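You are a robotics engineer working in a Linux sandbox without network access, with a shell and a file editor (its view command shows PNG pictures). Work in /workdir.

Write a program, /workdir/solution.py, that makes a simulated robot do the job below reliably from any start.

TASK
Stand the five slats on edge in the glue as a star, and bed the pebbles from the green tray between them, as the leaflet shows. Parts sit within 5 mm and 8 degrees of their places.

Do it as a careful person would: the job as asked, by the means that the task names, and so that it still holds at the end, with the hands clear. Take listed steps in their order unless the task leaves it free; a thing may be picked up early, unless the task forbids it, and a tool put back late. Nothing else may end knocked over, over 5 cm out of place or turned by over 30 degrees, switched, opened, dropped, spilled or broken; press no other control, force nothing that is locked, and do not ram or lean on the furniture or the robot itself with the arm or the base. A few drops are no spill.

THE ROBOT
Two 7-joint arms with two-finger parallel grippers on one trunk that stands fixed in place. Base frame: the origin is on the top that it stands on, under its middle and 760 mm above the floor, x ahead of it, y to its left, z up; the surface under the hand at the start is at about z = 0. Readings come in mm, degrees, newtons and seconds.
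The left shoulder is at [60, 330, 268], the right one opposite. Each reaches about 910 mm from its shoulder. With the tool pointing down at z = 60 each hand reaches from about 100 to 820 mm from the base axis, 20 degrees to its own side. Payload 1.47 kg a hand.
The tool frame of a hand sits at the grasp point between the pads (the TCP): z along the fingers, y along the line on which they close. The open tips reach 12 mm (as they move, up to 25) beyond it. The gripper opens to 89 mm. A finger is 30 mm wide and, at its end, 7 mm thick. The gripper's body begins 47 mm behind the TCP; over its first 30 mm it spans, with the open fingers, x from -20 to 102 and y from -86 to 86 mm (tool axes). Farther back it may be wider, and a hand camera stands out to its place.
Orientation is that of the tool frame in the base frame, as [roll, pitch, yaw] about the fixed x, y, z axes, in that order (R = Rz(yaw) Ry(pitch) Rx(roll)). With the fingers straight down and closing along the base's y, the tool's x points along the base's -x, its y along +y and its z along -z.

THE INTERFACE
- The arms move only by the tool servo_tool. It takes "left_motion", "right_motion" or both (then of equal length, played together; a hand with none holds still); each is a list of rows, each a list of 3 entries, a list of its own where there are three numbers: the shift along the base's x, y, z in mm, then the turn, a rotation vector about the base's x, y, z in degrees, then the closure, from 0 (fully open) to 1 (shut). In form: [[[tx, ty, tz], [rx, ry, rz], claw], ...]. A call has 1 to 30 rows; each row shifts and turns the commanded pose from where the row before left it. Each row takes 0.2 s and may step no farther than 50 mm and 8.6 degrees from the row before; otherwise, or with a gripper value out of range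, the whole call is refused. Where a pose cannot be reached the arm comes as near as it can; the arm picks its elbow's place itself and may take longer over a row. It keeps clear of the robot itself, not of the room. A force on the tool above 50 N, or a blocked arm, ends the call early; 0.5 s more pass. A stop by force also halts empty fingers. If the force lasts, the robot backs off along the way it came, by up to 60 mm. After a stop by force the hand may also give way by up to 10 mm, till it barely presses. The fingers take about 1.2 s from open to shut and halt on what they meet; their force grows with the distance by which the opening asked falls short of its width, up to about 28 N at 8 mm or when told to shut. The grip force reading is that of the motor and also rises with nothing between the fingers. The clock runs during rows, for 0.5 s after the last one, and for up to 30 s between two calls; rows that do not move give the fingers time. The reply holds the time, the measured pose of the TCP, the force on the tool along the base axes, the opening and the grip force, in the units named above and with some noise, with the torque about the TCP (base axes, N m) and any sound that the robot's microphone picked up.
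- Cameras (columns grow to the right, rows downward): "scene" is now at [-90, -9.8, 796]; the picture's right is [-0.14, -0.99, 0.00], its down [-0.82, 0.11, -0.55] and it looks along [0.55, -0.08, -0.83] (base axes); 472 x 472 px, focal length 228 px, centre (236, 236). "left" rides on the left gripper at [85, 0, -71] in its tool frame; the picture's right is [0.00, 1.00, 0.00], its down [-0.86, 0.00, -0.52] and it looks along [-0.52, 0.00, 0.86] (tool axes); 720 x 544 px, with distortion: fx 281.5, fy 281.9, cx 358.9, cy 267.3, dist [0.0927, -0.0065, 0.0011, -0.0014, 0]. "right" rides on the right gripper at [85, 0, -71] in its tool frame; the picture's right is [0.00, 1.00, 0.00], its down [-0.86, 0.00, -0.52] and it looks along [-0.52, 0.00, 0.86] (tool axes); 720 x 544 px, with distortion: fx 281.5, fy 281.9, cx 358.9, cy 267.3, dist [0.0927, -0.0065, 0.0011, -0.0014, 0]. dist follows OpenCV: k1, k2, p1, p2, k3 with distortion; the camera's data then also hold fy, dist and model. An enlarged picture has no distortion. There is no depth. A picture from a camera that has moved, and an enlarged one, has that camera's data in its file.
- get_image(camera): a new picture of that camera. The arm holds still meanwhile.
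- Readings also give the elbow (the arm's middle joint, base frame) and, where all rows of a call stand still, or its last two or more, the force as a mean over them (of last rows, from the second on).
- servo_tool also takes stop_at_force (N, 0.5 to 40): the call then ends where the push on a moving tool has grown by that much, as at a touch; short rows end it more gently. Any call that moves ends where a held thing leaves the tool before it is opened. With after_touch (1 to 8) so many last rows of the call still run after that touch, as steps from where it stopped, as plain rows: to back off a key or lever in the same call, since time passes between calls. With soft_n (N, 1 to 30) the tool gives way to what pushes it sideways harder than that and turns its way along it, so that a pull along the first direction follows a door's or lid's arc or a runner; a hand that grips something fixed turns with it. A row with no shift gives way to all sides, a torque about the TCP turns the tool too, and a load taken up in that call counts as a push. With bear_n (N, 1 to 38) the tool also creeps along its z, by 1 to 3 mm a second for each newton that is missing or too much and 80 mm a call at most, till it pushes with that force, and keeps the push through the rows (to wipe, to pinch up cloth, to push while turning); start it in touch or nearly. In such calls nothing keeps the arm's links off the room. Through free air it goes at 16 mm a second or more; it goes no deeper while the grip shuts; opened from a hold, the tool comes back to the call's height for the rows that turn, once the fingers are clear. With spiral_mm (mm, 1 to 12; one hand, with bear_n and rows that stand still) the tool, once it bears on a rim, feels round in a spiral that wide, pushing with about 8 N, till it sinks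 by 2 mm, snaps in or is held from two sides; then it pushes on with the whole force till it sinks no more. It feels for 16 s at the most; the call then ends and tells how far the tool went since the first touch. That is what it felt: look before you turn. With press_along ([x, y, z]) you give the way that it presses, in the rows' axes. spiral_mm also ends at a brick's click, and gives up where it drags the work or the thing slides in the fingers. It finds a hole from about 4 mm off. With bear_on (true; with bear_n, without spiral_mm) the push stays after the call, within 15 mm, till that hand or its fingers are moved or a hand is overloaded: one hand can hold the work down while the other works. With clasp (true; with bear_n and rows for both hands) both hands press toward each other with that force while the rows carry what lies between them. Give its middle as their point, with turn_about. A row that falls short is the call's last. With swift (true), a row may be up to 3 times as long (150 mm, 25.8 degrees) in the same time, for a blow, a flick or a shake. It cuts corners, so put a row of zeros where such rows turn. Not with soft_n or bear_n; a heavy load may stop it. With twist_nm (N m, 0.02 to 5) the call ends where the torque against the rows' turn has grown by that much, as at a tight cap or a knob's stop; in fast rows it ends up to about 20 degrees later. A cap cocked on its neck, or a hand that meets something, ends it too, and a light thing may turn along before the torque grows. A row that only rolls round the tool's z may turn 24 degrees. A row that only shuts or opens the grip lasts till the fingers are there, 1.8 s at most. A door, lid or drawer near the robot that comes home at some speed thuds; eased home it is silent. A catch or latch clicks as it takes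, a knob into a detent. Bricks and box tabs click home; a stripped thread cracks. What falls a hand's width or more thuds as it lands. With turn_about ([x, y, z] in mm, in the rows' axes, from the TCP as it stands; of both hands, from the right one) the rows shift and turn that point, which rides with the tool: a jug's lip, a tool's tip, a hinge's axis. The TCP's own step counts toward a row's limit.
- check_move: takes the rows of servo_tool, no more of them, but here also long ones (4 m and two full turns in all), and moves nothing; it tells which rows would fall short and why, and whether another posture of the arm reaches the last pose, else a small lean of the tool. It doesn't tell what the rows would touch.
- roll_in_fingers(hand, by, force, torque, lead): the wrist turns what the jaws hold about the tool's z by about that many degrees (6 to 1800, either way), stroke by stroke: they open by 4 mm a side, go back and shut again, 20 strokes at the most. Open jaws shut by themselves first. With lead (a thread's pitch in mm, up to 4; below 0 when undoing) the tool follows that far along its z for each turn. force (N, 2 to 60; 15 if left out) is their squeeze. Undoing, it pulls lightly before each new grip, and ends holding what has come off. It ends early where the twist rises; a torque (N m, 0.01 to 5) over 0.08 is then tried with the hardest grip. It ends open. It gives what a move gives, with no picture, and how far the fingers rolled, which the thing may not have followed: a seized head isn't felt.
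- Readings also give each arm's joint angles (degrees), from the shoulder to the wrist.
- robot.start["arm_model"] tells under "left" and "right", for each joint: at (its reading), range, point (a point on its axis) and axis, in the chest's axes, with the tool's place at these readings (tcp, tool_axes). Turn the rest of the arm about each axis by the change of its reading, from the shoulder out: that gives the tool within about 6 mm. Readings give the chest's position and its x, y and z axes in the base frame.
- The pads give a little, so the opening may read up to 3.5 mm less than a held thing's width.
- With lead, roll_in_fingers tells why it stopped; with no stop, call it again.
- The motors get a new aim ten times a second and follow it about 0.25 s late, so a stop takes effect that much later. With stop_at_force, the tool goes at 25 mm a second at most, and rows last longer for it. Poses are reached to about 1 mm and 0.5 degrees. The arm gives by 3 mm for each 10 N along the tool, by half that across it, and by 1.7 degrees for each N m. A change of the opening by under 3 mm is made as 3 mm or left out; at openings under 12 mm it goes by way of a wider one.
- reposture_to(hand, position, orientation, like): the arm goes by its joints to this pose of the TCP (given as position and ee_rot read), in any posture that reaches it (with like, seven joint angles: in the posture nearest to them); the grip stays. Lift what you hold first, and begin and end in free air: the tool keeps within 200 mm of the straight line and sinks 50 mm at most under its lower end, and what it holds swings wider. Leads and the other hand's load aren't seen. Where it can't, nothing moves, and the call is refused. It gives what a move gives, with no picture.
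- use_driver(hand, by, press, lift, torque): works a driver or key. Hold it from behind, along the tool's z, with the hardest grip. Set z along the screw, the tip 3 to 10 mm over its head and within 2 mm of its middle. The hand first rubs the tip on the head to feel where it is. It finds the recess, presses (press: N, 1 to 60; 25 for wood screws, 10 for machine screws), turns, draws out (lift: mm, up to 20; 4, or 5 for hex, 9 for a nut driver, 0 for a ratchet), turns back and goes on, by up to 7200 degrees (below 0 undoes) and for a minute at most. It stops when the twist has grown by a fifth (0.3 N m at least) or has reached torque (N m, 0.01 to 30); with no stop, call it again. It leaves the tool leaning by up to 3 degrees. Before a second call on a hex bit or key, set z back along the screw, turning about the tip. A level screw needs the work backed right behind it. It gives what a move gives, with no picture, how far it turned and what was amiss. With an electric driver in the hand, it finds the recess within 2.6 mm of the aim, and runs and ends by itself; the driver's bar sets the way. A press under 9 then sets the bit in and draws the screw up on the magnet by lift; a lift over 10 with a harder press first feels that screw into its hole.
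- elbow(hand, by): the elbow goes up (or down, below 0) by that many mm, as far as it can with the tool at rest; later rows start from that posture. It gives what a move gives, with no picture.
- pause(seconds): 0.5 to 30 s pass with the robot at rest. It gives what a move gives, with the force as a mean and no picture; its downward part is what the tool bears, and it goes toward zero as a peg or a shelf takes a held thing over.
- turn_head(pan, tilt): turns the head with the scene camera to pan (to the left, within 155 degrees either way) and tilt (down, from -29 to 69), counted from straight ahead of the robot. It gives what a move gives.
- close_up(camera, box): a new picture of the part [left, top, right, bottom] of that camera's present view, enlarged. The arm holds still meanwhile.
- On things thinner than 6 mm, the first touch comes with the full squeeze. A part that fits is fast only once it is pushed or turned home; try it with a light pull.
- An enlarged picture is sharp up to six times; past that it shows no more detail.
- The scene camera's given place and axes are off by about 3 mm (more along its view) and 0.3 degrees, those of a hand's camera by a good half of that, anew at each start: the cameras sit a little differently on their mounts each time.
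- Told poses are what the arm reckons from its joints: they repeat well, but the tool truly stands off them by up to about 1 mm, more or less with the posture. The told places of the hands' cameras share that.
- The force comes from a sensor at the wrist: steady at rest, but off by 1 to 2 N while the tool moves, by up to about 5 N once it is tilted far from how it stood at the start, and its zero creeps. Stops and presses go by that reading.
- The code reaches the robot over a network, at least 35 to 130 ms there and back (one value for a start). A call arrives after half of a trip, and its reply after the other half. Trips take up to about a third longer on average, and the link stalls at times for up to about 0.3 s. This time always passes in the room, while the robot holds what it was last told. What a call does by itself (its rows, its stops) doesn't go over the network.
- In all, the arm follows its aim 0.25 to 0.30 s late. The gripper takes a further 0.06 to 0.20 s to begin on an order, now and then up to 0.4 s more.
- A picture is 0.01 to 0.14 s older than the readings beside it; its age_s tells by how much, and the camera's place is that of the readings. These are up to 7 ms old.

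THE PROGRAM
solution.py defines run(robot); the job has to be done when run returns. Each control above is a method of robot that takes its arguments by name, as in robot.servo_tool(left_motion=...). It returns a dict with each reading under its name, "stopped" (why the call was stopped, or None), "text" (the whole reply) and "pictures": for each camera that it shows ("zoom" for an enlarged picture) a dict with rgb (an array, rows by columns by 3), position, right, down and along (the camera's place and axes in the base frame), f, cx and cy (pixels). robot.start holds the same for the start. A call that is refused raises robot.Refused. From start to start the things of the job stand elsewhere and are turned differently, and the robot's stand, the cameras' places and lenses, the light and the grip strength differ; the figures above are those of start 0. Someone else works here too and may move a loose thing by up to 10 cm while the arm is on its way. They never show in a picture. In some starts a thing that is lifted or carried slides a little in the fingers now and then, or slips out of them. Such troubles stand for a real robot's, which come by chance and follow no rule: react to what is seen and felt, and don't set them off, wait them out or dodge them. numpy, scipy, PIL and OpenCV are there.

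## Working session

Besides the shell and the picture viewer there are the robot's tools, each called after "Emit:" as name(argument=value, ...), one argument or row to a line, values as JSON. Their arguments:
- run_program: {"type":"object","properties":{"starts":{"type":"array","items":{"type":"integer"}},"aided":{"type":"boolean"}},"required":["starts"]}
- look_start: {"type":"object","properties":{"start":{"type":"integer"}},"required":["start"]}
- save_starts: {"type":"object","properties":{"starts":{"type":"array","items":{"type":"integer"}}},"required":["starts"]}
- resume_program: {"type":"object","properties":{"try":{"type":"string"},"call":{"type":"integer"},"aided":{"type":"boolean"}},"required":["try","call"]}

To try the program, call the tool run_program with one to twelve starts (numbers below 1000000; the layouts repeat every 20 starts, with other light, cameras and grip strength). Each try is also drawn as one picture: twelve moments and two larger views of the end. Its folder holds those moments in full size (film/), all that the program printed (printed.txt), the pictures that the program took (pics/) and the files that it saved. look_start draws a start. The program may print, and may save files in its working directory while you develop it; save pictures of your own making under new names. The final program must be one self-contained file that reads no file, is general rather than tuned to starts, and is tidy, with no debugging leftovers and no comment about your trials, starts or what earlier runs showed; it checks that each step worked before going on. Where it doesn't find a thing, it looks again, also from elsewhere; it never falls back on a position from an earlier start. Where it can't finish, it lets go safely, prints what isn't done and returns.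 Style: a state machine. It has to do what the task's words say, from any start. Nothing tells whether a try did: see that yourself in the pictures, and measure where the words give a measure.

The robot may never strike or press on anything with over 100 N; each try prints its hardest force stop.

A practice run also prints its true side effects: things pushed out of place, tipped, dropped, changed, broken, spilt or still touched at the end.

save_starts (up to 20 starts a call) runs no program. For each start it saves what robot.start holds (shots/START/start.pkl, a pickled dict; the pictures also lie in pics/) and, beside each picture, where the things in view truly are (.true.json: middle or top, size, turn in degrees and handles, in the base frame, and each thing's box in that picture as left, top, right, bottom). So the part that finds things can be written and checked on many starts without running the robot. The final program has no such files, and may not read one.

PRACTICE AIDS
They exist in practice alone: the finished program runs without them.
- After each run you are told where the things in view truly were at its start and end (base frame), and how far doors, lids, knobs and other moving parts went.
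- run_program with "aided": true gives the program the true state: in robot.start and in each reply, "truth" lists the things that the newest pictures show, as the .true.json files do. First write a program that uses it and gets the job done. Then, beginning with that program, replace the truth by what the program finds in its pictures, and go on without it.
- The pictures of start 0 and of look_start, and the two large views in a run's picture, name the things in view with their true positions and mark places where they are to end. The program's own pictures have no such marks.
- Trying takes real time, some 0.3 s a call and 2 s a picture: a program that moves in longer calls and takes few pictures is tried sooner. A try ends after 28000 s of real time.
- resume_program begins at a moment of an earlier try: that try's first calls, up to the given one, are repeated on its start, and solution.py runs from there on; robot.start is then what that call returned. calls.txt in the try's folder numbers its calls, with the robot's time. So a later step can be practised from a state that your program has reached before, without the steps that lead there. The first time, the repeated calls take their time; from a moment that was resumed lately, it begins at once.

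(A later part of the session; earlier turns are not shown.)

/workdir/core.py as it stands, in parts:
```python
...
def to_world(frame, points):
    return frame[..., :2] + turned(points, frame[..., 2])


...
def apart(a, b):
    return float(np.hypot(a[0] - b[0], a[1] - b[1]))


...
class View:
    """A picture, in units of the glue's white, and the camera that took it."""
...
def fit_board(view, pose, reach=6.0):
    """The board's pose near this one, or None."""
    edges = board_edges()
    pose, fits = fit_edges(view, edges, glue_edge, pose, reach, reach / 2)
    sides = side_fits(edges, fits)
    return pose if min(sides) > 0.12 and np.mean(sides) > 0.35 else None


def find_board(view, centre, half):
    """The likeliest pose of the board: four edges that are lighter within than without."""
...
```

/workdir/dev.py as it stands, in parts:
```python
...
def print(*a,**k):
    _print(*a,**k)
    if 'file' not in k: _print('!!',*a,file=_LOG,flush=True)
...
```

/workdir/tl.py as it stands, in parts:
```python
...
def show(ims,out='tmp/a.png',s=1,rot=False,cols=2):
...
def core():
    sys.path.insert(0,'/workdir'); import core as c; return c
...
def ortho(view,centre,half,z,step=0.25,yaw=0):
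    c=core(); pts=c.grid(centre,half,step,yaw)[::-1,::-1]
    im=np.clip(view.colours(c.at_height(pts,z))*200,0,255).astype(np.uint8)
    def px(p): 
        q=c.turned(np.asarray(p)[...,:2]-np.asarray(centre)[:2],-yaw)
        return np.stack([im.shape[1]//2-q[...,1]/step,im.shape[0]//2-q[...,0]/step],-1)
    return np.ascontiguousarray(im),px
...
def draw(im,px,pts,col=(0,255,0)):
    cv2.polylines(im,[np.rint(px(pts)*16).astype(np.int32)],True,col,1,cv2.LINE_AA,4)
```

```bash
cd /workdir && sed -n 940,1360p core.py; cat dev.py
```

```text
        """The height that a part at this point rests on."""
        if box_distance(to_frame(self.board, point[:2]), BOARD_EDGES[:2]) < 0:
            return GLUE_Z
        if self.tray is not None and box_distance(to_frame(self.tray, point[:2]), TRAY_HALF) < 0:
            return TRAY_Z
        around = view.colours(at_height(point[:2] + 19 * heading(ANGLES), RACK_Z))
        return RACK_Z if brown(around).mean() > 0.22 else TABLE_Z

    def board_guesses(self):
        """Where the board may be: where it was, then as it shows from high up."""
        if self.board is not None:
            yield self.board
        for lookout in ((360, 0), (330, -130), (330, 130), (400, 0)):
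            self.arm.hold_camera(lookout, 430.0)
            yield find_board(self.arm.look(), np.array([360.0, lookout[1]]), (130, 200))

    def locate_board(self):
        """Measures the board from above and gives that view."""
        for guess in self.board_guesses():
            if self.arm.mount_error is None:
                self.arm.calibrate(guess)
            self.arm.hold_camera(guess, 310.0)
            view = self.arm.look(guess, (125, 125))
            board = fit_board(view, guess)
            if board is not None:
                for part in self.on_board:
                    part.pose = compose(board, relative(self.board, part.pose))
                self.board = board
                return view
        raise Trouble("the glued board is not to be seen")

    def look_closely(self, part):
        """The part as it shows from straight above, or None."""
        if part.kind == "slat":
            self.arm.hold_camera(part.pose, 250.0, tilt=10.0)
            view = self.arm.look(part.pose, (80, 80))
            seen = find_slats(view, part.pose, (25, 25), self.floor_at, [part] if part.floor == GLUE_Z else [])
            return min(seen, key=lambda slat: apart(slat.pose, part.pose), default=None)
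        self.arm.hold_camera(part.pose, 205.0, tilt=8.0)
        view = self.arm.look(part.pose, (22, 22), part.floor + 8)
        seen = fit_pebble(view, part.kind, part.pose, part.floor)
        if not seen.exact:
            seen = trace_pebble(view, part.kind, part.pose, part.floor)
        return seen if seen.fit > 0.55 and apart(seen.pose, part.pose) < 5 else None

    def look_over(self, centre, half):
        self.arm.hold_camera(centre, 130 + 1.5 * max(half))
        return self.arm.look(centre, np.add(half, 20))

    def tray_guesses(self):
        """Where the green tray may be: where it was, then as it shows from high up."""
        if self.tray is not None:
            yield self.tray
        for lookout in ((400, self.board[1] - 250), (350, self.board[1] - 350), (450, self.board[1] - 150)):
            self.arm.hold_camera(lookout, 430.0)
            tray = find_tray(self.arm.look(), lookout, (220, 300))
            if tray is not None:
                yield tray

    def locate_tray(self):
        """Measures the green tray from above and gives that view and its region."""
        for guess in self.tray_guesses():
            half = np.abs(turned(TRAY_HALF * [(1, 1), (1, -1)], guess[2])).max(0)
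            view = self.look_over(guess, half)
            tray = find_tray(view, guess, half + 20)
            if tray is not None:
                self.tray = tray
                return view, tray[:2], half
        raise Trouble("the green tray is not to be seen")

    def stock_views(self, kind):
        """Views, with their regions, in which to look for a part: the likeliest first."""
        for lead in [lead for lead in self.leads if lead[0] == kind]:
            yield self.look_over(lead[1], (110, 110)), lead[1], (110, 110)
            self.leads = [other for other in self.leads if other is not lead]
        if kind == "slat":
            rack = self.board[:2] + (10, 240), (130, 150)
            yield self.look_over(*rack), *rack
        else:
            yield self.locate_tray()
        for shift in ((90, -120), (-90, -120), (90, 90), (-90, 90), (90, 300), (-90, 300), (90, -330), (-90, -330)):
            if abs(shift[1] - 100 * self.arm.sign) < 300:
                region = self.board[:2] + shift, (115, 125)
                yield self.look_over(*region), *region

    def take_stock(self, view):
        """Settles what lies on the board, and what lies in each place."""
        known = self.on_board
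        expected = [part for part in known if part.kind == "slat"] + [
            Part("slat", compose(self.board, place.pose), GLUE_Z)
            for place in self.places if place.kind == "slat" and place.tries and place.part is None]
        slats = find_slats(view, self.board, (100, 100), self.floor_at, expected)
        pebbles = find_pebbles(view, self.board, (105, 105), self.floor_at,
                               [part for part in known if part.kind != "slat"], slats)
        self.on_board = [slat for slat in slats if slat.floor == GLUE_Z]
        for pebble in pebbles:
            same = [old for old in known if old.exact and old.kind == pebble.kind and apart(old.pose, pebble.pose) < 1.5]
            seen = same[0] if same else self.look_closely(pebble) if pebble.floor == GLUE_Z else None
            if seen is not None:
                self.on_board.append(replace(seen, pose=np.append(pebble.pose[:2], seen.pose[2])) if seen.exact else seen)
        for part in known:
            if all(part.gap(other) > -3 for other in self.on_board):
                seen = self.look_closely(part)
                if seen is not None and seen.floor == GLUE_Z:
                    self.on_board = distinct(self.on_board + [seen])
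        for place in self.places:
            place.judge(self.board, self.on_board)

    # ---- planning

    def surroundings(self, *without):
        parts = [part for part in self.on_board + self.off_board if part not in without]
        return Surroundings(parts, self.board, self.tray, self.mishaps)

    def goals_for(self, part, place, around):
        """Free poses close to a place, with what it costs to be that far off it."""
        pose = compose(self.board, place.pose)
        if place.kind == "slat":
            ease, steps, flips = turned(np.sign(place.pose[:2]) * SLAT_EASE, self.board[2]), (0.6, 1.2), (0, 180)
        else:
            ease, steps, flips = np.zeros(2), (1.1, 2.2, 3.1), (0,)
        outline, goals = replace(part, pose=pose).outline(), []
        for nudge in [np.zeros(2)] + [step * heading(angle) for step in steps for angle in range(0, 360, 30)]:
            shift = ease + nudge
            room = around.room(outline + shift, GLUE_Z + 8).min()
            if room > (0 if place.kind == "slat" else 1) and np.linalg.norm(shift) < 3.15:
                cost = 0.3 * nudge @ nudge + max(0.0, 2.2 - room) ** 2
                goals += [(*(pose[:2] + shift), pose[2] + flip, cost) for flip in flips]
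        return goals

    def move_to_place(self, part, grasps, around):
        """The best way straight to an open place, or None."""
        moves = []
        for place in self.open_places if part.exact else ():
            if place.kind == part.kind and place.part in (None, self.part):
                move = best_move(self.arm, grasps, self.goals_for(part, place, around), GLUE_Z, around)
                moves.append(move and replace(move, place=place))
                if move and (move.cost < 2 or part.kind == "slat"):
                    break
        return cheapest(moves)

    def move_aside(self, part, grasps, around):
        """The best way to a free spot: in the tray for a pebble, in front of the board for a slat."""
        if part.kind == "slat":
            goals = [(*to_world(self.board, (x, 0)), self.board[2] + yaw, -x / 20) for x in (-128, -160) for yaw in (90, -90)]
            goals = [goal for goal in goals if around.distances(np.array([goal[:2]]), 0.0)[0] > 20]
            return best_move(self.arm, grasps, goals, TABLE_Z, around)
        spots = to_world(self.tray, grid((0, 0), TRAY_HALF - (70, 70), 4.0).reshape(-1, 2))
        spot = spots[around.distances(spots, GLUE_Z + 1).argmax()]
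        lengthwise = [grasp for grasp in grasps
                      if abs(wrap(grasp.pose[2] - 90, 180)) < 25 and np.linalg.norm(grasp.pose[:2]) < 6]
        if part.traced is not None and lengthwise:
            grasp = min(lengthwise, key=lambda grasp: grasp.cost)
            return Move(grasp.cost, grasp, np.append(spot, TIP_YAW - grasp.pose[2]), TRAY_Z, tipped=True)
        goals = [(*spot, part.pose[2] + turn, abs(turn) / 200) for turn in range(-135, 181, 45)]
        return best_move(self.arm, grasps, goals, TRAY_Z, around)

    def make_room(self):
        """The neighbour to take away so that the fingers get at the part, or None."""
        def rank(other):
            still_stuck = not usable_grasps(self.arm, self.part, self.surroundings(self.part, other))
            return still_stuck, other.kind == "slat", other.gap(self.part)

        return min((other for other in self.on_board + self.off_board
                    if other is not self.part and other.gap(self.part) < 20
                    and usable_grasps(self.arm, other, self.surroundings(other))), key=rank, default=None)

    # ---- handling

    def tool_over(self, pose):
        return compose(pose, self.move.grasp.pose)

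    def tool_height(self, floor):
        return floor + self.move.grasp.lift + TIP_REACH

    def check_hold(self):
        if not self.arm.holds():
            raise Trouble(f"the {self.part.kind} part has left the fingers")
        if self.move.place is not None and abs(self.arm.opening - self.held_width) > 2:
            raise Trouble(f"the {self.part.kind} part has turned in the fingers")

    def lower(self, tool, z):
        """Lowers the held part till it rests. Tells how far above z that is."""
        for depth, step, force in ((-3, 2.5, 2.5), (3, 0.6, 1.5), (10, 1.0, 1.5)):
            if self.arm.sink(tool, z - depth, step, force):
                break
        return self.arm.pose[2] - z

    def let_go(self):
        self.arm.grip(self.arm.opening + 2 * RELEASE_GAP + 1)
        self.held_width = None
        self.arm.rise(CARRY_Z)

    # ---- states

    def prepare(self):
        """Tunes both hands' cameras on the bare glue."""
        for side in ("right", "left"):
            self.use(side)
            glue = self.locate_board().colours(at_height(grid(self.board, (80, 60), 3.0, self.board[2]), GLUE_Z))
            self.arm.white = self.arm.white * np.median(glue, (0, 1))
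        self.prepared = True
        return State.REVIEW

    def review(self):
        """Measures the board and all on it, and settles which places come next."""
        self.take_stock(self.locate_board())
        todo = [place for place in self.places if not place.done and place.tries < MOST_TRIES]
        if not todo and not self.inspected:
            self.inspected = True
            self.on_board = [replace(part, exact=False) for part in self.on_board]
            return State.REVIEW
        if not todo or self.picks >= MOST_PICKS:
            return State.FINISH
        settled = [place.part for place in self.places if place not in todo]
        self.strays = [part for part in self.on_board if part not in settled]
        self.open_places = [place for place in todo if place.step == todo[0].step]
        return State.FIND

    def find(self):
        """Chooses the part: one that lies amiss on the board, else one from the stock."""
        self.part = min(self.strays, key=lambda part: part.kind == "slat", default=None)
        kind = (self.part or self.open_places[0]).kind
        if self.use("left" if kind == "slat" else "right"):
            self.locate_board()
        if self.part is not None:
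            return State.PLAN
        for view, centre, half in self.stock_views(kind):
            found = (find_slats(view, centre, half, self.floor_at) if kind == "slat" else
                     find_pebbles(view, centre, half, self.floor_at, slats=self.on_board))
            self.off_board = [part for part in found if part.floor != GLUE_Z]
            choices = [part for part in self.off_board if part.kind == kind]
            for part in sorted(choices, key=lambda part: (part.fit < 0.7, apart(part.pose, self.board))):
                seen = self.look_closely(part)
                if seen is not None and seen.floor != GLUE_Z:
                    self.off_board = [other for other in self.off_board if other.gap(seen) > -3 and other is not part]
                    self.part = seen
                    return State.PLAN
        self.open_places[0].tries += 4
        raise Trouble(f"no {kind} part is to be found")

    def plan(self):
        """Settles the grasp and the goal. A part that cannot go straight to a place is set aside first."""
        part, around = self.part, self.surroundings(self.part)
        grasps = usable_grasps(self.arm, part, around)
        if not grasps:
            self.part = self.make_room()
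            if self.part is None:
                self.open_places[0].tries += 2
                raise Trouble(f"the fingers have no room at the {part.kind} part")
            part, around = self.part, self.surroundings(self.part)
            self.open_places, grasps = [], usable_grasps(self.arm, part, around)
        if part.kind == "slat" and not part.upright:
            grasp = min(grasps, key=lambda grasp: grasp.cost)
            self.move = Move(grasp.cost, grasp, part.pose, part.floor)
            return State.PICK
        self.move = self.move_to_place(part, grasps, around)
        if self.move is None or self.move.cost > 4 and part.kind != "slat":
            aside = self.move_aside(part, grasps, around)
            if aside and self.move:
                moved = replace(part, pose=aside.goal, floor=aside.floor)
                onward = self.move_to_place(moved, usable_grasps(self.arm, moved, around), around)
                aside = onward and replace(aside, cost=aside.cost + onward.cost + 1.5)
            self.move = cheapest([self.move, aside])
        if self.move is None:
            raise Trouble(f"there is no room to set the {part.kind} part down")
        return State.PICK

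    def pick(self):
        arm, part, grasp = self.arm, self.part, self.move.grasp
        tool = self.tool_over(part.pose)
        arm.travel(*tool[:2], CARRY_Z, tool[2], opening=grasp.width + 2 * grasp.gap)
        if part.kind == "slat":
            seen = fit_slat(arm.look(part.pose, (66, 24), part.floor + part.height, part.pose[2]), part, 4.0)
        else:
            fit = fit_pebble if part.traced is None else trace_pebble
            seen = fit(arm.look(part.pose, (22, 22), part.floor + 8), part.kind, part.pose, part.floor)
        least, reach = (0.5, 4.5) if part.kind == "slat" else (0.1, 2.8)
        if seen.fit > least and apart(seen.pose, part.pose) < reach:
            part.pose = seen.pose if part.kind == "slat" else part.pose
        elif self.doubted is None or apart(self.doubted, part.pose) > 2.5:
            self.doubted = part.pose
            raise Trouble(f"the {part.kind} part does not show where it was")
        tool, z = self.tool_over(part.pose), self.tool_height(part.floor)
        arm.travel(*tool[:2], CARRY_Z, tool[2])
        self.mishaps.append(tool)
        if arm.sink(tool, z + 14, 4.0, 2.5) or arm.sink(tool, z, 3.0, 2.5):
            if arm.pose[2] > z + 4:
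                raise Trouble(f"a finger met something beside the {part.kind} part")
            arm.rise(arm.pose[2] + 1)
        arm.grip(0.0)
        if not arm.holds() or abs(arm.opening + 1 - grasp.width) > (4 if part.exact else 14):
            raise Trouble(f"the fingers closed to {arm.opening} mm on a width of {grasp.width:.1f} mm")
        self.mishaps.pop()
        self.picks += 1
        self.held_width = arm.opening
        self.on_board = [other for other in self.on_board if other is not part]
        self.off_board = [other for other in self.off_board if other is not part]
        self.leads = [lead for lead in self.leads if lead[0] != part.kind or apart(lead[1], part.pose) > 160]
        arm.rise(CARRY_Z)
        self.check_hold()
        return State.STAND_UP if part.kind == "slat" and not part.upright else State.CARRY

    def stand_up(self):
        """Passes a slat that was taken flat to the other hand, which takes it by its faces."""
        giver, taker, grasp = self.arm, self.other_arm, self.move.grasp
        middle = np.array(HANDOVER)
        offsets = abs(grasp.pose[0]), abs(grasp.pose[0]) - 64
        depths = TIP_REACH + grasp.lift - SLAT_THICKNESS / 2, TIP_REACH + 10 - SLAT_HEIGHT / 2 + 45
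        turns = (180.0, 0.0, 45.0 * giver.sign), (0.0, 0.0, 45.0 * giver.sign)
        for arm, offset, depth, turn, opening in zip((giver, taker), offsets, depths, turns, (None, 34.0)):
            position = middle + (offset, 0, 0) - depth * orientation(*turn)[:, 2]
            arm.travel(*position, *turn, opening=opening, step=25.0)
            arm.travel(*position, *turn)
            self.check_hold()
        if taker.reach(45.0, 3.0, stop_at_force=3.0):
            taker.grip(0.0, soft_n=3.0)
        if not taker.holds() or taker.opening > SLAT_THICKNESS + 3:
            taker.grip(34.0)
            taker.reach(-45.0, 6.0)
            raise Trouble("the second hand took no hold of the slat")
        giver.grip(SLAT_HEIGHT + 14)
        self.arm, self.held_width = taker, taker.opening
        self.part = replace(self.part, upright=True)
        giver.reach(-45.0, 6.0)
        giver.park()
        self.move.grasp = Grasp(np.array([offsets[1], 0.0, 0.0]), SLAT_THICKNESS, 10.0, 6.0, 0.0)
        return State.RECOVER

    def carry(self):
        """Takes the part over its goal, and makes sure that the board is still there."""
        tool = self.tool_over(self.move.goal)
        self.arm.travel(*tool[:2], CARRY_Z, tool[2], step=25.0)
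        self.check_hold()
        if self.move.place is not None:
            goal = relative(self.board, self.move.goal)
            board = register(self.arm.look(), self.board, [part for part in self.on_board if part.kind == "slat"])
            if board is None:
                self.locate_board()
                self.move.goal = compose(self.board, goal)
            else:
                self.move.goal[:2] += 0.7 * (to_world(board, goal[:2]) - self.move.goal[:2])
        tool = self.tool_over(self.move.goal)
        self.arm.travel(*tool[:2], CARRY_Z, tool[2], step=25.0)
        return State.TIP_OVER if self.move.tipped else State.SET_DOWN

    def set_down(self):
        part, move = self.part, self.move
        tool = self.tool_over(move.goal)
        above = self.lower(tool, self.tool_height(move.floor))
        self.check_hold()
        if move.place is not None:
            move.place.tries += 1
            if above > 6:
                self.mishaps.append(tool)
                raise Trouble(f"the {part.kind} part came to rest {above:.0f} mm above the glue")
        elif above > 8 and part.kind != "slat":
            self.off_board.append(replace(part, pose=move.goal, floor=move.floor))
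            raise Trouble(f"the {part.kind} part came to rest on something in the tray")
        self.let_go()
        if move.place is not None:
            self.on_board.append(Part(part.kind, move.goal, GLUE_Z))
        elif part.kind == "slat":
            self.leads.append((part.kind, move.goal[:2]))
        return State.REVIEW

    def tip_over(self):
        """Lets a pebble that was taken on its side go with the hand leaning, so that it comes to lie flat."""
        arm = self.arm
        end = np.append(self.move.goal[:2], TRAY_Z + 21) - (TIP_REACH - 7) * orientation(TIP_YAW, TIP_TILT)[:, 2]
        arm.travel(*end[:2], CARRY_Z, TIP_YAW, TIP_TILT)
        self.check_hold()
        arm.follow(arm.line(arm.pose, np.r_[end, arm.pose[3:]], 3.0), stop_at_force=3.0)
        self.let_go()
        arm.travel(*end[:2], CARRY_Z, TIP_YAW)
        return State.REVIEW

    def recover(self):
        """Gets the hand clear, and has what it holds set aside."""
        if not self.prepared:
            return State.PREPARE
        if self.held_width is not None and not self.arm.holds():
            self.held_width = None
            self.leads.append((self.part.kind, self.arm.pose[:2].copy()))
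        if self.held_width is None and self.arm.pose[2] < CARRY_Z - 15:
            self.arm.grip(max(self.arm.asked, self.arm.opening + 4))
        self.arm.rise(CARRY_Z)
        for arm in self.arms.values():
            if arm.stuck:
                arm.unwind()
        self.other_arm.park()
        if self.held_width is None:
            return State.REVIEW
        aside = self.move_aside(self.part, [self.move.grasp], self.surroundings(self.part))
        self.move = aside or Move(0.0, self.move.grasp, self.part.pose, self.part.floor)
        return State.CARRY

    def finish(self):
        missing = [place for place in self.places if not place.done]
        for place in missing:
            print(f"Not done: the {place.kind} part at {place.pose[:2].round().tolist()} on the board.")
        if not missing:
            print("The star is complete.")
        if self.held_width is not None and self.recover() is State.CARRY:
            self.carry()
            self.lower(self.tool_over(self.move.goal), self.tool_height(self.move.floor))
            self.let_go()
        for arm in self.arms.values():
            arm.park()
        return State.END


def run(robot):
    Job(robot).run()


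# ======================= development logging
import time as _time, pickle as _pickle
_T={'t':None,'n':0}
def _things(r):
    t=r.get('truth',[]); return t['things'] if isinstance(t,dict) else t
def _f(a,n=1): return np.round(np.asarray(a,float),n).tolist()
def _near(p,kind=None):
    T=[t for t in (_T['t'] or []) if 'yaw' in t and 'centre' in t] ; T=[t for t in T if kind is None or ('slat' in t['name'])==(kind=='slat')]
    if not T: return ''
    t=min(T,key=lambda t:apart(t['centre'],p))
    yaw=t['yaw']+(90 if kind=='slat' else 0)
    return f"[truth d {_f(np.array(t['centre'][:2])-p[:2])} z {t['centre'][2]} dyaw {wrap(yaw-p[2],180 if kind=='slat' else 360):.0f} tilt {t.get('tilt')}]"
class _Spy:
    def __init__(s,r): s.r=r; s.start=r.start; s.Refused=r.Refused; s.k=0
    def __getattr__(s,name):
        f=getattr(s.r,name)
        def g(**kw):
            if s.k>1500: raise SystemExit('too many calls')
            r=f(**kw); s.k+=1; _T['k']=s.k
            if r.get('pictures'): _T['n']+=1
            if 'truth' in r:
                new=_things(r)
                if new: _T['t']=new
            if 'time' in r: _T['time']=r['time']
            st=r.get('stopped')
            if st and 'as much as was asked' not in st: _log('   STOP',st)
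            for l in r.get('text','').split('\n'):
                if 'sound' in l or 'hear' in l or 'short' in l: _log('   TEXT',l[:200])
            if r.get('pictures'): _T['last']=r
            return r
        return g
_LOG=open('log.txt','w')
def _log(*a): print(*a,file=_LOG,flush=True)
_print=print
def print(*a,**k):
    _print(*a,**k)
    if 'file' not in k: _print('!!',*a,file=_LOG,flush=True)
_VS=[]
def _ctx():
    j=_T.get('job')
    if j is None: return None
    pk=lambda p: None if p is None else dict(kind=p.kind,pose=p.pose.copy(),floor=p.floor,upright=p.upright,exact=p.exact,traced=p.traced)
    return dict(board=j.board,tray=j.tray,part=pk(j.part),grasp=None if j.move is None else dict(vars(j.move.grasp)),goal=j.move and j.move.goal,on_board=[pk(p) for p in j.on_board],holding=j.held_width)
_view=Arm.view
def _v(s,pic):
    v=_view(s,pic); _VS.append(dict(n=_T['n'],call=_T.get('k'),state=_T.get('state'),side=s.side,position=v.position.copy(),white=np.array(s.white),pose=s.pose.copy(),rotation=s.rotation.copy(),opening=s.opening,truth=_T['t'],given=np.array(pic['position']),ctx=_ctx())); return v
Arm.view=_v
def _wrapstate(name):
    f=getattr(Job,name)
    def g(s):
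        _T['state']=name; t0=_time.process_time(); r=None
        try:
            r=f(s); return r
        finally:
            h=f"{_T.get('k')} t{_T.get('time',0):.0f} p{_T['n']} {name} ({_time.process_time()-t0:.1f})"; a=s.arm
            if name=='review':
                _log(h,'board',_f(s.board,2),'white',_f(a.white,0),'n',len(s.on_board))
                for p in s.strays if r is State.FIND else []: _log('       STRAY',p.kind,_f(relative(s.board,p.pose)),bool(p.upright),bool(p.exact),'%.2f'%p.fit,_near(p.pose,p.kind))
                for p in s.places:
                    if p.part is not None and (s.move and p is s.move.place or r is State.FINISH or not p.done):
                        d=relative(s.board,p.part.pose)-p.pose; d[2]=wrap(d[2],180 if p.kind=='slat' else 360)
                        _log('      ',p.kind,_f(p.pose),'err',_f(d),'%.1f'%np.hypot(*d[:2]),'up',p.part.upright,'ex',p.part.exact,_near(p.part.pose,p.kind))
            elif name=='find' and r: _log(h,s.part.kind,_f(s.part.pose),s.part.floor,s.part.upright,'of',len(s.off_board),_near(s.part.pose,s.part.kind))
            elif name=='plan' and r:
                m=s.move; g_=m.grasp; tool=compose(m.goal,g_.pose)
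                _log(h,s.part.kind,'grasp',_f(g_.pose),'w %.1f'%g_.width,g_.lift,g_.gap,'cost %.1f'%m.cost,'to',_f(m.place.pose) if m.place else 'TIP' if m.tipped else 'ASIDE','shift',_f(relative(s.board,m.goal)[:2]-m.place.pose[:2]) if m.place else _f(m.goal),'room %.1f'%s.surroundings(s.part).finger_room(tool,g_.width+2.6,m.floor+g_.lift))
            elif name in('pick','carry','set_down','recover','stand_up','tip_over'): _log(h,_f(a.pose),'op',a.opening,'j',_f(a.reading[a.side+'_joint angles'],0),'el',_f(a.reading[a.side+'_elbow'],0),_f(s.part.pose) if name=='pick' else '')
            else: _log(h)
    setattr(Job,name,g)
for _s in State:
    if _s is not State.END: _wrapstate(_s.name.lower())
_sink=Arm.sink
def _sk(s,tool,z,step,force):
    r=_sink(s,tool,z,step,force); _log('      sink to %.1f'%z,r,'z %.1f'%s.pose[2],'off',_f([*(s.pose[:2]-tool[:2]),wrap(s.pose[3]-tool[2])]),'F',s.reading[s.side+'_force'],'op',s.opening); return r
Arm.sink=_sk
_reg=register
def register(view,board,slats):
    r=_reg(view,board,slats); _log('      register',None if r is None else _f(r-board,2)); return r
_fp=fit_pebble
def fit_pebble(view,kind,centre,floor):
    r=_fp(view,kind,centre,floor)
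    if view.position[2]<230: _log('      pebble',kind,None if r is None else (_f(r.pose),bool(r.upright),bool(r.exact),round(float(r.fit),2)),_near(centre if r is None else r.pose,kind))
    return r
_tp=trace_pebble
def trace_pebble(view,kind,centre,floor):
    r=_tp(view,kind,centre,floor)
    if view.position[2]<230: _log('      traced',kind,_f(r.pose),'fit %.2f'%r.fit,'r %.1f %.1f'%(r.radii.min(),r.radii.max()),_near(r.pose,kind))
    return r
_cal=Arm.calibrate
def _c(s,b): _cal(s,b); _log('      mount',s.side,_f(s.mount_error,2),'bias',_f(s.camera_bias))
Arm.calibrate=_c
_carry=Job.carry
def _ca(s):
    k=_T['carries']=_T.get('carries',0)+1
    if k in DROPS: _T['drop']=DROPS[k]
    return _carry(s)
Job.carry=_ca
_play=Arm.play
def _pl(s,steps,opening=None,**kw):
    f=_T.pop('drop',None)
    if f is None: return _play(s,steps,opening,**kw)
    k=int(f*(len(steps)-1)); steps=list(steps)+[np.zeros((2,3))]*max(0,min(30-len(steps),k+6-len(steps)))
    rows=[[list(map(float,a)),list(map(float,b)),float(1-(s.opening+8)/FULL_OPENING) if k<=i<k+3 else 1.0] for i,(a,b) in enumerate(steps)]
    _log('   FORCED DROP row',k,'of',len(rows))
    s.take_reading(s.robot.servo_tool(**{s.side+'_motion':rows}))
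Arm.play=_pl
def run(robot):
    spy=_Spy(robot)
    if RESUME:
        a,b=spy.get_image(camera='left'),spy.get_image(camera='right')
        spy.start=dict(spy.pause(seconds=0.5),pictures={**a['pictures'],**b['pictures']})
    j=_T['job']=Job(spy)
    if RESUME:
        for side,(m,w) in RESUME['arms'].items(): j.arms[side].mount_error=np.array(m); j.arms[side].white=np.array(w)
        j.board=np.array(RESUME['board']); j.prepared=True
        def prep():
            for arm in j.arms.values():
                if arm.pose[2]<60: arm.grip(arm.opening+4)
                arm.rise(CARRY_Z)
            j.use(RESUME['side']); return State.REVIEW
        j.prepare=prep
    if STOP_AT:
        rv=j.review
        def review():
            r=rv()
            return State.END if r is State.FIND and j.open_places[0].step>=STOP_AT and not j.strays else r
        j.review=review
    try: j.run()
    finally: _pickle.dump(_VS,open('views.pkl','wb'))
```

```bash
cd /workdir && cat tl.py; ls runs/020_start14 runs/020_start14/pics | head -40; head -20 runs/020_start14/log.txt; cat runs/020_start14/printed.txt
```

```text
import pickle,cv2,numpy as np,sys,json,glob
def L(run,name): return pickle.load(open(glob.glob(f'/workdir/runs/{run}*')[0]+f'/{name}.pkl','rb'))
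def show(ims,out='tmp/a.png',s=1,rot=False,cols=2):
    o=[]
    for im in ims:
        if rot: im=cv2.rotate(im,cv2.ROTATE_180)
        if im.ndim==2: im=np.dstack([im]*3)
        o.append(cv2.resize(im,None,fx=s,fy=s,interpolation=cv2.INTER_CUBIC if s>=1 else cv2.INTER_AREA))
    H=max(i.shape[0] for i in o);W=max(i.shape[1] for i in o)
    cols=min(cols,len(o)); rows=-(-len(o)//cols)
    M=np.zeros((H*rows,W*cols,3),np.uint8)
    for k,i in enumerate(o): M[k//cols*H:k//cols*H+i.shape[0],k%cols*W:k%cols*W+i.shape[1]]=i
    cv2.imwrite('/workdir/'+out,M[:,:,::-1])
def P(run,name):
    d=glob.glob(f'/workdir/runs/{run}*')[0]+'/pics/'+name
    p=json.load(open(d+'.json')); p={k:(np.array(v,float) if isinstance(v,list) else v) for k,v in p.items()}
    p['rgb']=cv2.imread(d+'.png')[:,:,::-1].copy(); return p
ST=[0,1,6,8,11,13,19,25]
def D(s,name,run='009'): return pickle.load(open(f'/workdir/runs/{run}_start{s}/{name}.pkl','rb'))
import importlib.util as _iu
def core():
    sys.path.insert(0,'/workdir'); import core as c; return c
def VS(run):
    d=glob.glob(f'/workdir/runs/{run}*')[0]
    vs=pickle.load(open(d+'/views.pkl','rb'))
    names=sorted((f.split('/')[-1][:-4] for f in glob.glob(d+'/pics/*.png') if not f.split('/')[-1].startswith('000_')),key=lambda n:int(n.split('_')[0]))
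    for v in vs:
        v['name']=names[v['n']-1] if v['n']<=len(names) else None; v['run']=run
    return vs
def V(v):
    c=core(); return c.View(P(v['run'],v['name']),v['position'],v['white'])
def PT(d):
    c=core(); return None if d is None else c.Part(d['kind'],d['pose'].copy(),d['floor'],d['upright'],d['exact'],traced=d.get('traced'))
def ortho(view,centre,half,z,step=0.25,yaw=0):
    c=core(); pts=c.grid(centre,half,step,yaw)[::-1,::-1]
    im=np.clip(view.colours(c.at_height(pts,z))*200,0,255).astype(np.uint8)
    def px(p): 
        q=c.turned(np.asarray(p)[...,:2]-np.asarray(centre)[:2],-yaw)
        return np.stack([im.shape[1]//2-q[...,1]/step,im.shape[0]//2-q[...,0]/step],-1)
    return np.ascontiguousarray(im),px
def outline(part):
    c=core()
    if part.kind=='slat': return c.to_world(part.pose,np.array([(1,1),(1,-1),(-1,-1),(-1,1)])*part.half)
    return c.to_world(part.pose,c.heading(c.ANGLES)*part.radii[:,None])
def draw(im,px,pts,col=(0,255,0)):
    cv2.polylines(im,[np.rint(px(pts)*16).astype(np.int32)],True,col,1,cv2.LINE_AA,4)
runs/020_start14:
calls.txt
film
film.png
log.txt
pics
printed.txt
solution.py
views.pkl

runs/020_start14/pics:
000_left.json
000_left.png
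000_right.json
000_right.png
000_scene.json
000_scene.png
006_right.json
006_right.png
013_right.json
013_right.png
016_zoom.json
016_zoom.png
018_zoom.json
018_zoom.png
020_zoom.json
020_zoom.png
023_zoom.json
023_zoom.png
027_zoom.json
027_zoom.png
029_zoom.json
029_zoom.png
031_zoom.json
031_zoom.png
033_zoom.json
033_zoom.png
036_zoom.json
036_zoom.png
038_zoom.json
   TEXT right hand out of reach, approached as far as the arm can: row 8 (row 8: the arm is stretched; short by 8.0 mm and 1.0 degrees)
   TEXT right hand out of reach, approached as far as the arm can: row 1 (row 1: the arm is stretched; short by 15.0 mm and 1.0 degrees)
   TEXT right hand out of reach, approached as far as the arm can: row 1 (row 1: the arm is stretched; short by 14.0 mm and 1.0 degrees)
7 t21 p1 prepare (3.3)
!! PREPARE: the right arm did not get there: out of reach
7 t21 p1 recover (0.0) [482.7, 168.3, 332.2, 179.8, 3.0, 0.0] op 88.8 j [40.0, 51.0, 39.0, 28.0, -33.0, 104.0, 58.0] el [232.0, -141.0, 421.0] 
      mount right [0.28, -0.93, 2.67] bias [-1.0, -0.9, -0.1]
      mount left [2.56, -0.5, -1.77] bias [0.1, -0.7, -0.1]
26 t48 p10 prepare (3.2)
28 t50 p11 review (0.9) board [358.63, -45.09, 1.7] white [220.0, 205.0, 203.0] n 0
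32 t58 p13 find (3.6) slat [380.5, 142.9, 12.0] 8.0 True of 4 
32 t58 p13 plan (0.2) slat grasp [0.0, 0.0, 0.0] w 8.0 10.0 6.0 cost 0.0 to [0.0, 0.0, 90.0] shift [0.0, 0.0] room 50.0
      sink to 57.3 False z 56.1 off [-0.4, 0.0, -0.1] F [0.0, 0.0, 0.0] op 19.5
      sink to 43.3 False z 43.8 off [0.5, 0.1, 0.4] F [0.0, 0.1, 0.1] op 19.5
40 t74 p14 pick (0.1) [379.5, 143.5, 76.8, 12.3, 0.1, 0.0] op 7.9 j [50.0, -3.0, -20.0, 149.0, -2.0, 34.0, -136.0] el [95.0, 316.0, 563.0] [379.0, 142.9, 11.9]
      register [-0.12, 1.12, 0.06]
43 t78 p15 carry (0.1) [358.5, -44.6, 75.7, 91.6, 0.1, 0.2] op 7.9 j [66.0, 15.0, -15.0, 126.0, 6.0, 40.0, -42.0] el [123.0, 220.0, 537.0] 
      sink to 46.6 False z 46.9 off [0.2, 0.3, 0.4] F [-0.1, 0.1, -0.2] op 7.9
      sink to 40.6 True z 44.0 off [-0.0, 0.2, -0.1] F [-0.2, 0.2, 0.0] op 7.9
48 t87 p15 set_down (0.0) [358.0, -44.5, 76.0, 91.6, -0.2, 0.1] op 10.9 j [66.0, 15.0, -14.0, 126.0, 6.0, 40.0, -41.0] el [124.0, 220.0, 537.0] 
PREPARE: the right arm did not get there: out of reach
The star is complete.
```

View /workdir/runs/020_start14/pics/006_right.png

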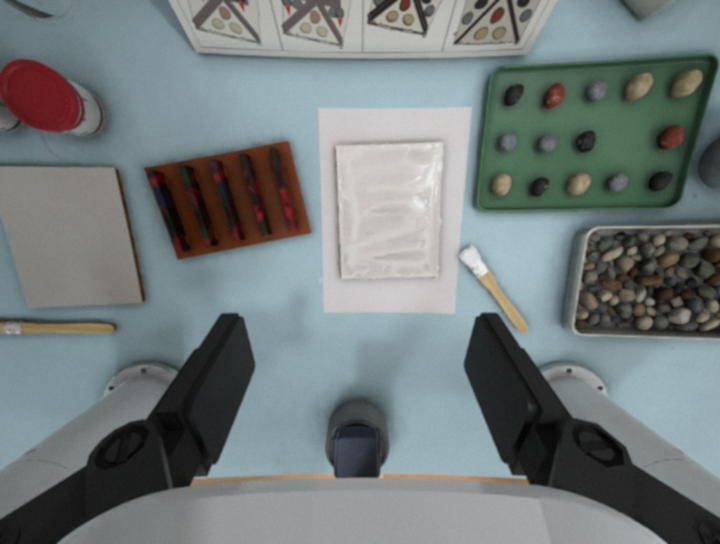

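```bash
cd /workdir && cat runs/020_start14/pics/006_right.json; head -20 runs/020_start14/calls.txt | cut -c1-200
```

```text
{"position": [359.4, -1.9, 430.0], "right": [0.0034, -1.0, 0.0013], "down": [-0.9812, -0.0031, 0.1931], "along": [-0.1931, -0.002, -0.9812], "f": 281.5, "cx": 358.9, "cy": 267.3, "fy": 281.9, "dist": [0.0927, -0.0065, 0.0011, -0.0014, 0], "model": "radial", "age_s": 0.125}1 5.6 s servo_tool
2 7.0 s elbow
3 12.6 s servo_tool
4 12.7 s get_image
5 18.9 s servo_tool
6 20.5 s servo_tool
7 21.4 s servo_tool
8 24.1 s servo_tool
9 24.2 s get_image
10 29.8 s servo_tool
11 29.9 s close_up
12 31.2 s servo_tool
13 31.2 s close_up
14 32.5 s servo_tool
15 32.6 s close_up
16 34.9 s servo_tool
17 34.9 s close_up
18 38.6 s servo_tool
19 43.4 s servo_tool
20 43.5 s close_up
```

```bash
cd /workdir && cat > t_fb.py <<'E'
from tl import *
c=core(); import time
out=[]
for d in sorted(glob.glob('runs/01[4-9]_start*')+glob.glob('runs/02*_start*')):
    run=d.split('/')[1]
    if not glob.glob(d+'/views.pkl'): continue
    import tl
    vs=pickle.load(open(d+'/views.pkl','rb'))
    names=sorted((f.split('/')[-1][:-4] for f in glob.glob(d+'/pics/*.png') if not f.split('/')[-1].startswith('000_')),key=lambda n:int(n.split('_')[0]))
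    boards=[v['ctx']['board'] for v in vs if v['ctx']['board'] is not None]
    if not boards: continue
    for v in vs:
        if v['position'][2]>400 and v['n']<=len(names) and 'zoom' not in names[v['n']-1]:
            dd=d+'/pics/'+names[v['n']-1]
            p=json.load(open(dd+'.json')); p={k:(np.array(x,float) if isinstance(x,list) else x) for k,x in p.items()}
            p['rgb']=cv2.imread(dd+'.png')[:,:,::-1].copy()
            out.append((run,names[v['n']-1],p,v['position'],v['white'],v['ctx']['board'] if v['ctx']['board'] is not None else boards[0],v['state']))
print(len(out)); pickle.dump(out,open('tmp/lookouts.pkl','wb'))
for o in out: print(o[0],o[1],o[3].round(),o[5].round(1),o[6])
E
python t_fb.py
```

```text
57
014_start3 006_right [361.   0. 430.] [357.5 -46.4   1.6] prepare
014_start4 006_right [359.   1. 430.] [357.3 -46.1   1.5] prepare
014_start4 019_right [ 330. -129.  434.] [357.3 -46.1   1.5] prepare
014_start4 178_right [ 400. -296.  434.] [357.4 -46.2   1.4] find
014_start5 006_right [361.  -1. 430.] [356.8 -44.8   1.7] prepare
014_start5 166_right [ 400. -295.  430.] [356.7 -45.4   1.6] find
015_start4 006_right [360.   1. 429.] [357.7 -45.7   1.5] prepare
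015_start4 019_right [ 331. -128.  434.] [357.7 -45.7   1.5] prepare
015_start4 169_right [ 400. -296.  434.] [357.7 -46.6   1.6] find
015_start5 006_right [360.  -0. 430.] [356.5 -44.6   1.7] prepare
015_start5 164_right [ 399. -296.  430.] [356.6 -45.3   1.6] find
015_start7 006_right [360.   1. 430.] [357.3 -95.8   1.8] prepare
015_start7 191_right [ 400. -346.  430.] [357.4 -95.8   1.9] find
017_start0 005_right [360.   0. 430.] [358.1 -45.5   1.7] prepare
017_start0 230_right [ 400. -298.  429.] [358.5 -46.1   1.8] find
017_start1 006_right [361.  -1. 429.] [358.5 -45.7   1.5] prepare
017_start1 240_right [ 400. -295.  432.] [358.5 -46.6   1.2] find
017_start10 006_right [359.  -1. 430.] [358.6 -44.7   1.7] prepare
017_start10 177_right [ 401. -294.  430.] [359.1 -45.2   2. ] find
017_start2 006_right [361.  -1. 430.] [357.6 -45.1   1.4] prepare
017_start2 186_right [ 400. -293.  429.] [357.5 -44.6   1.5] find
017_start3 006_right [360.   0. 430.] [357.5 -46.2   1.7] prepare
017_start4 006_right [359.   1. 430.] [357.4 -45.9   1.6] prepare
017_start4 019_right [ 330. -130.  435.] [357.4 -45.9   1.6] prepare
017_start4 185_right [ 400. -296.  434.] [357.6 -47.    1.4] find
017_start6 006_right [360.   1. 430.] [357.4  56.    1.7] prepare
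017_start9 006_right [359.  -1. 430.] [357.4 -95.1   1.6] prepare
017_start9 018_right [ 330. -132.  435.] [357.4 -95.1   1.6] prepare
017_start9 184_right [ 401. -347.  435.] [357.8 -95.1   1.5] find
018_start10 006_right [359.  -0. 430.] [358.5 -44.6   1.7] prepare
018_start10 210_right [ 401. -294.  431.] [358.6 -44.3   1.9] find
018_start3 006_right [361.   1. 430.] [357.5 -46.1   1.7] prepare
018_start3 177_right [ 399. -297.  429.] [357.7 -46.1   1.7] find
018_start6 006_right [360.   1. 430.] [357.4  56.1   1.8] prepare
018_start6 178_right [ 402. -193.  429.] [357.3  56.3   1.6] find
018_start8 006_right [361.   0. 430.] [357.5 -95.4   1.7] prepare
018_start8 172_right [ 400. -345.  431.] [357.6 -95.6   1.7] find
019_start3 682_right [ 399. -295.  429.] [357.4 -44.9   1.9] find
020_start12 006_right [360.   1. 430.] [358.9 -44.9   1.6] prepare
020_start12 173_right [ 399. -295.  430.] [359.3 -45.6   1.4] find
020_start14 006_right [360.  -1. 430.] [356.9 -45.2   1.4] prepare
020_start14 013_right [360.  -0. 430.] [356.9 -45.2   1.4] prepare
020_start14 183_right [ 399. -296.  432.] [357.6 -45.7   1.5] find
020_start15 005_right [360.   0. 430.] [357.6 -95.    1.6] prepare
020_start15 176_right [ 399. -343.  428.] [357.3 -94.9   1.5] find
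020_start16 006_right [360.   0. 430.] [358.3 -46.1   1.6] prepare
020_start16 019_right [ 329. -130.  434.] [358.3 -46.1   1.6] prepare
020_start16 176_right [ 398. -297.  434.] [358.3 -46.6   1.6] find
020_start17 006_right [360.   0. 430.] [356.4 -44.2   1.7] prepare
020_start17 178_right [ 398. -291.  426.] [357.  -44.4   1.6] find
020_start18 006_right [360.  -0. 430.] [357.5 -45.9   1.8] prepare
020_start18 173_right [ 400. -295.  431.] [357.7 -45.8   1.7] find
020_start20 006_right [361.  -1. 430.] [356.5 -45.6   1.4] prepare
020_start20 019_right [ 329. -127.  432.] [356.5 -45.6   1.4] prepare
020_start20 177_right [ 399. -294.  433.] [357.1 -45.6   1.3] find
020_start21 006_right [360.  -2. 430.] [357.1 -44.8   1.6] prepare
020_start21 173_right [ 401. -296.  431.] [357.6 -45.5   1.6] find
```

```bash
cd /workdir && cat > t_fb2.py <<'E'
from tl import *
c=core(); import time
O=pickle.load(open('tmp/lookouts.pkl','rb'))
ims=[]
for run,name,p,pos,white,board,state in O:
    if state!='prepare': continue
    v=c.View(p,pos,white); t=time.time()
    g=c.find_board(v,np.array([360.,round(pos[1]/130)*130]),(130,200))
    b=c.fit_board(v,g)
    print(run,name,(g-board).round(1),None if b is None else (b-board).round(1),'%.1f'%(time.time()-t))
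    if c.apart(g,board)>4 or abs(g[2]-board[2])>3:
        im,px=ortho(v,(360,0),(200,300),8.3,1.0)
        draw(im,px,c.to_world(g,np.array([(95,75),(95,-75),(-95,-75),(-95,75)])))
        ims.append(im)
show(ims,cols=3)
E
python t_fb2.py
```

```text
014_start3 006_right [0.5 0.3 0.9] [1.2 0.1 0. ] 2.1
014_start4 006_right [ 88.7 156.1  -1.5] None 2.0
014_start4 019_right [-1.  0.  1.] [ 0.4 -0.3 -0. ] 1.7
014_start5 006_right [-0.9  0.6  0.8] [-0.4  1.5  0. ] 1.9
015_start4 006_right [ 88.3 155.7  -1.5] None 1.9
015_start4 019_right [-1.4 -0.4  1. ] [-0.5 -0.7  0. ] 1.8
015_start5 006_right [-0.5  0.4  0.8] [-0.1  1.  -0.1] 2.2
015_start7 006_right [-1.1 -0.5  0.7] [ 0.3 -0.4  0.1] 1.9
017_start0 005_right [-0.1  1.4  0.8] [0.4 1.7 0. ] 2.1
017_start1 006_right [-0.4 -2.4  1. ] [-0.4 -1.2  0.1] 2.1
017_start10 006_right [-0.6 -1.4  0.8] [-0.6 -0.7 -0. ] 1.9
017_start2 006_right [-1.5 -3.1  1.1] [-0.1 -1.9 -0.1] 1.8
017_start3 006_right [0.5 0.1 0.8] [ 1.3  0.1 -0.1] 2.0
017_start4 006_right [ 88.8 -43.9  -4.1] None 2.0
017_start4 019_right [-1.  -0.2  0.9] [ 0.1 -0.8 -0.1] 2.2
017_start6 006_right [-1.9 -0.1  0.8] [-0.6  0.4  0. ] 1.9
017_start9 006_right [ 88.6 165.1  -1.6] None 1.8
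017_start9 018_right [-0.9 -1.1  0.9] [-0.   0.1  0.1] 1.8
018_start10 006_right [-0.5 -1.5  0.8] [-0.6 -1.  -0.1] 1.9
018_start3 006_right [ 0.5 -0.   0.8] [ 1.4 -0.   0. ] 1.8
018_start6 006_right [-1.9 -0.3  0.7] [-0.8  0.6 -0.1] 1.8
018_start8 006_right [-1.3 -0.9  0.8] [0.2 0.1 0.1] 1.8
020_start12 006_right [1.  0.8 0.9] [ 0.9  0.7 -0.1] 1.9
020_start14 006_right [130.9 242.8 -58.9] None 1.9
020_start14 013_right [ 1.1 -1.   1.1] [ 0.7 -0.6  0.2] 1.8
020_start15 005_right [-1.3 -3.2  0.9] [ 0.3 -1.6 -0. ] 1.9
020_start16 006_right [127.7 -31.9  -1.6] None 1.9
020_start16 019_right [-0.   0.1  0.9] [ 0.2 -0.7 -0.1] 1.8
020_start17 006_right [ 1.7 -3.9  0.8] [ 3.2 -3.1 -0.1] 1.9
020_start18 006_right [ 0.6 -2.2  0.7] [ 0.5 -0.7 -0. ] 2.2
020_start20 006_right [  0.4 -22.6   1.1] None 1.8
020_start20 019_right [-0.2 -0.5  1.1] [-0.   0.4 -0.2] 1.8
020_start21 006_right [-3.2  0.5  0.9] [-1.3  0.4  0.1] 1.8
```

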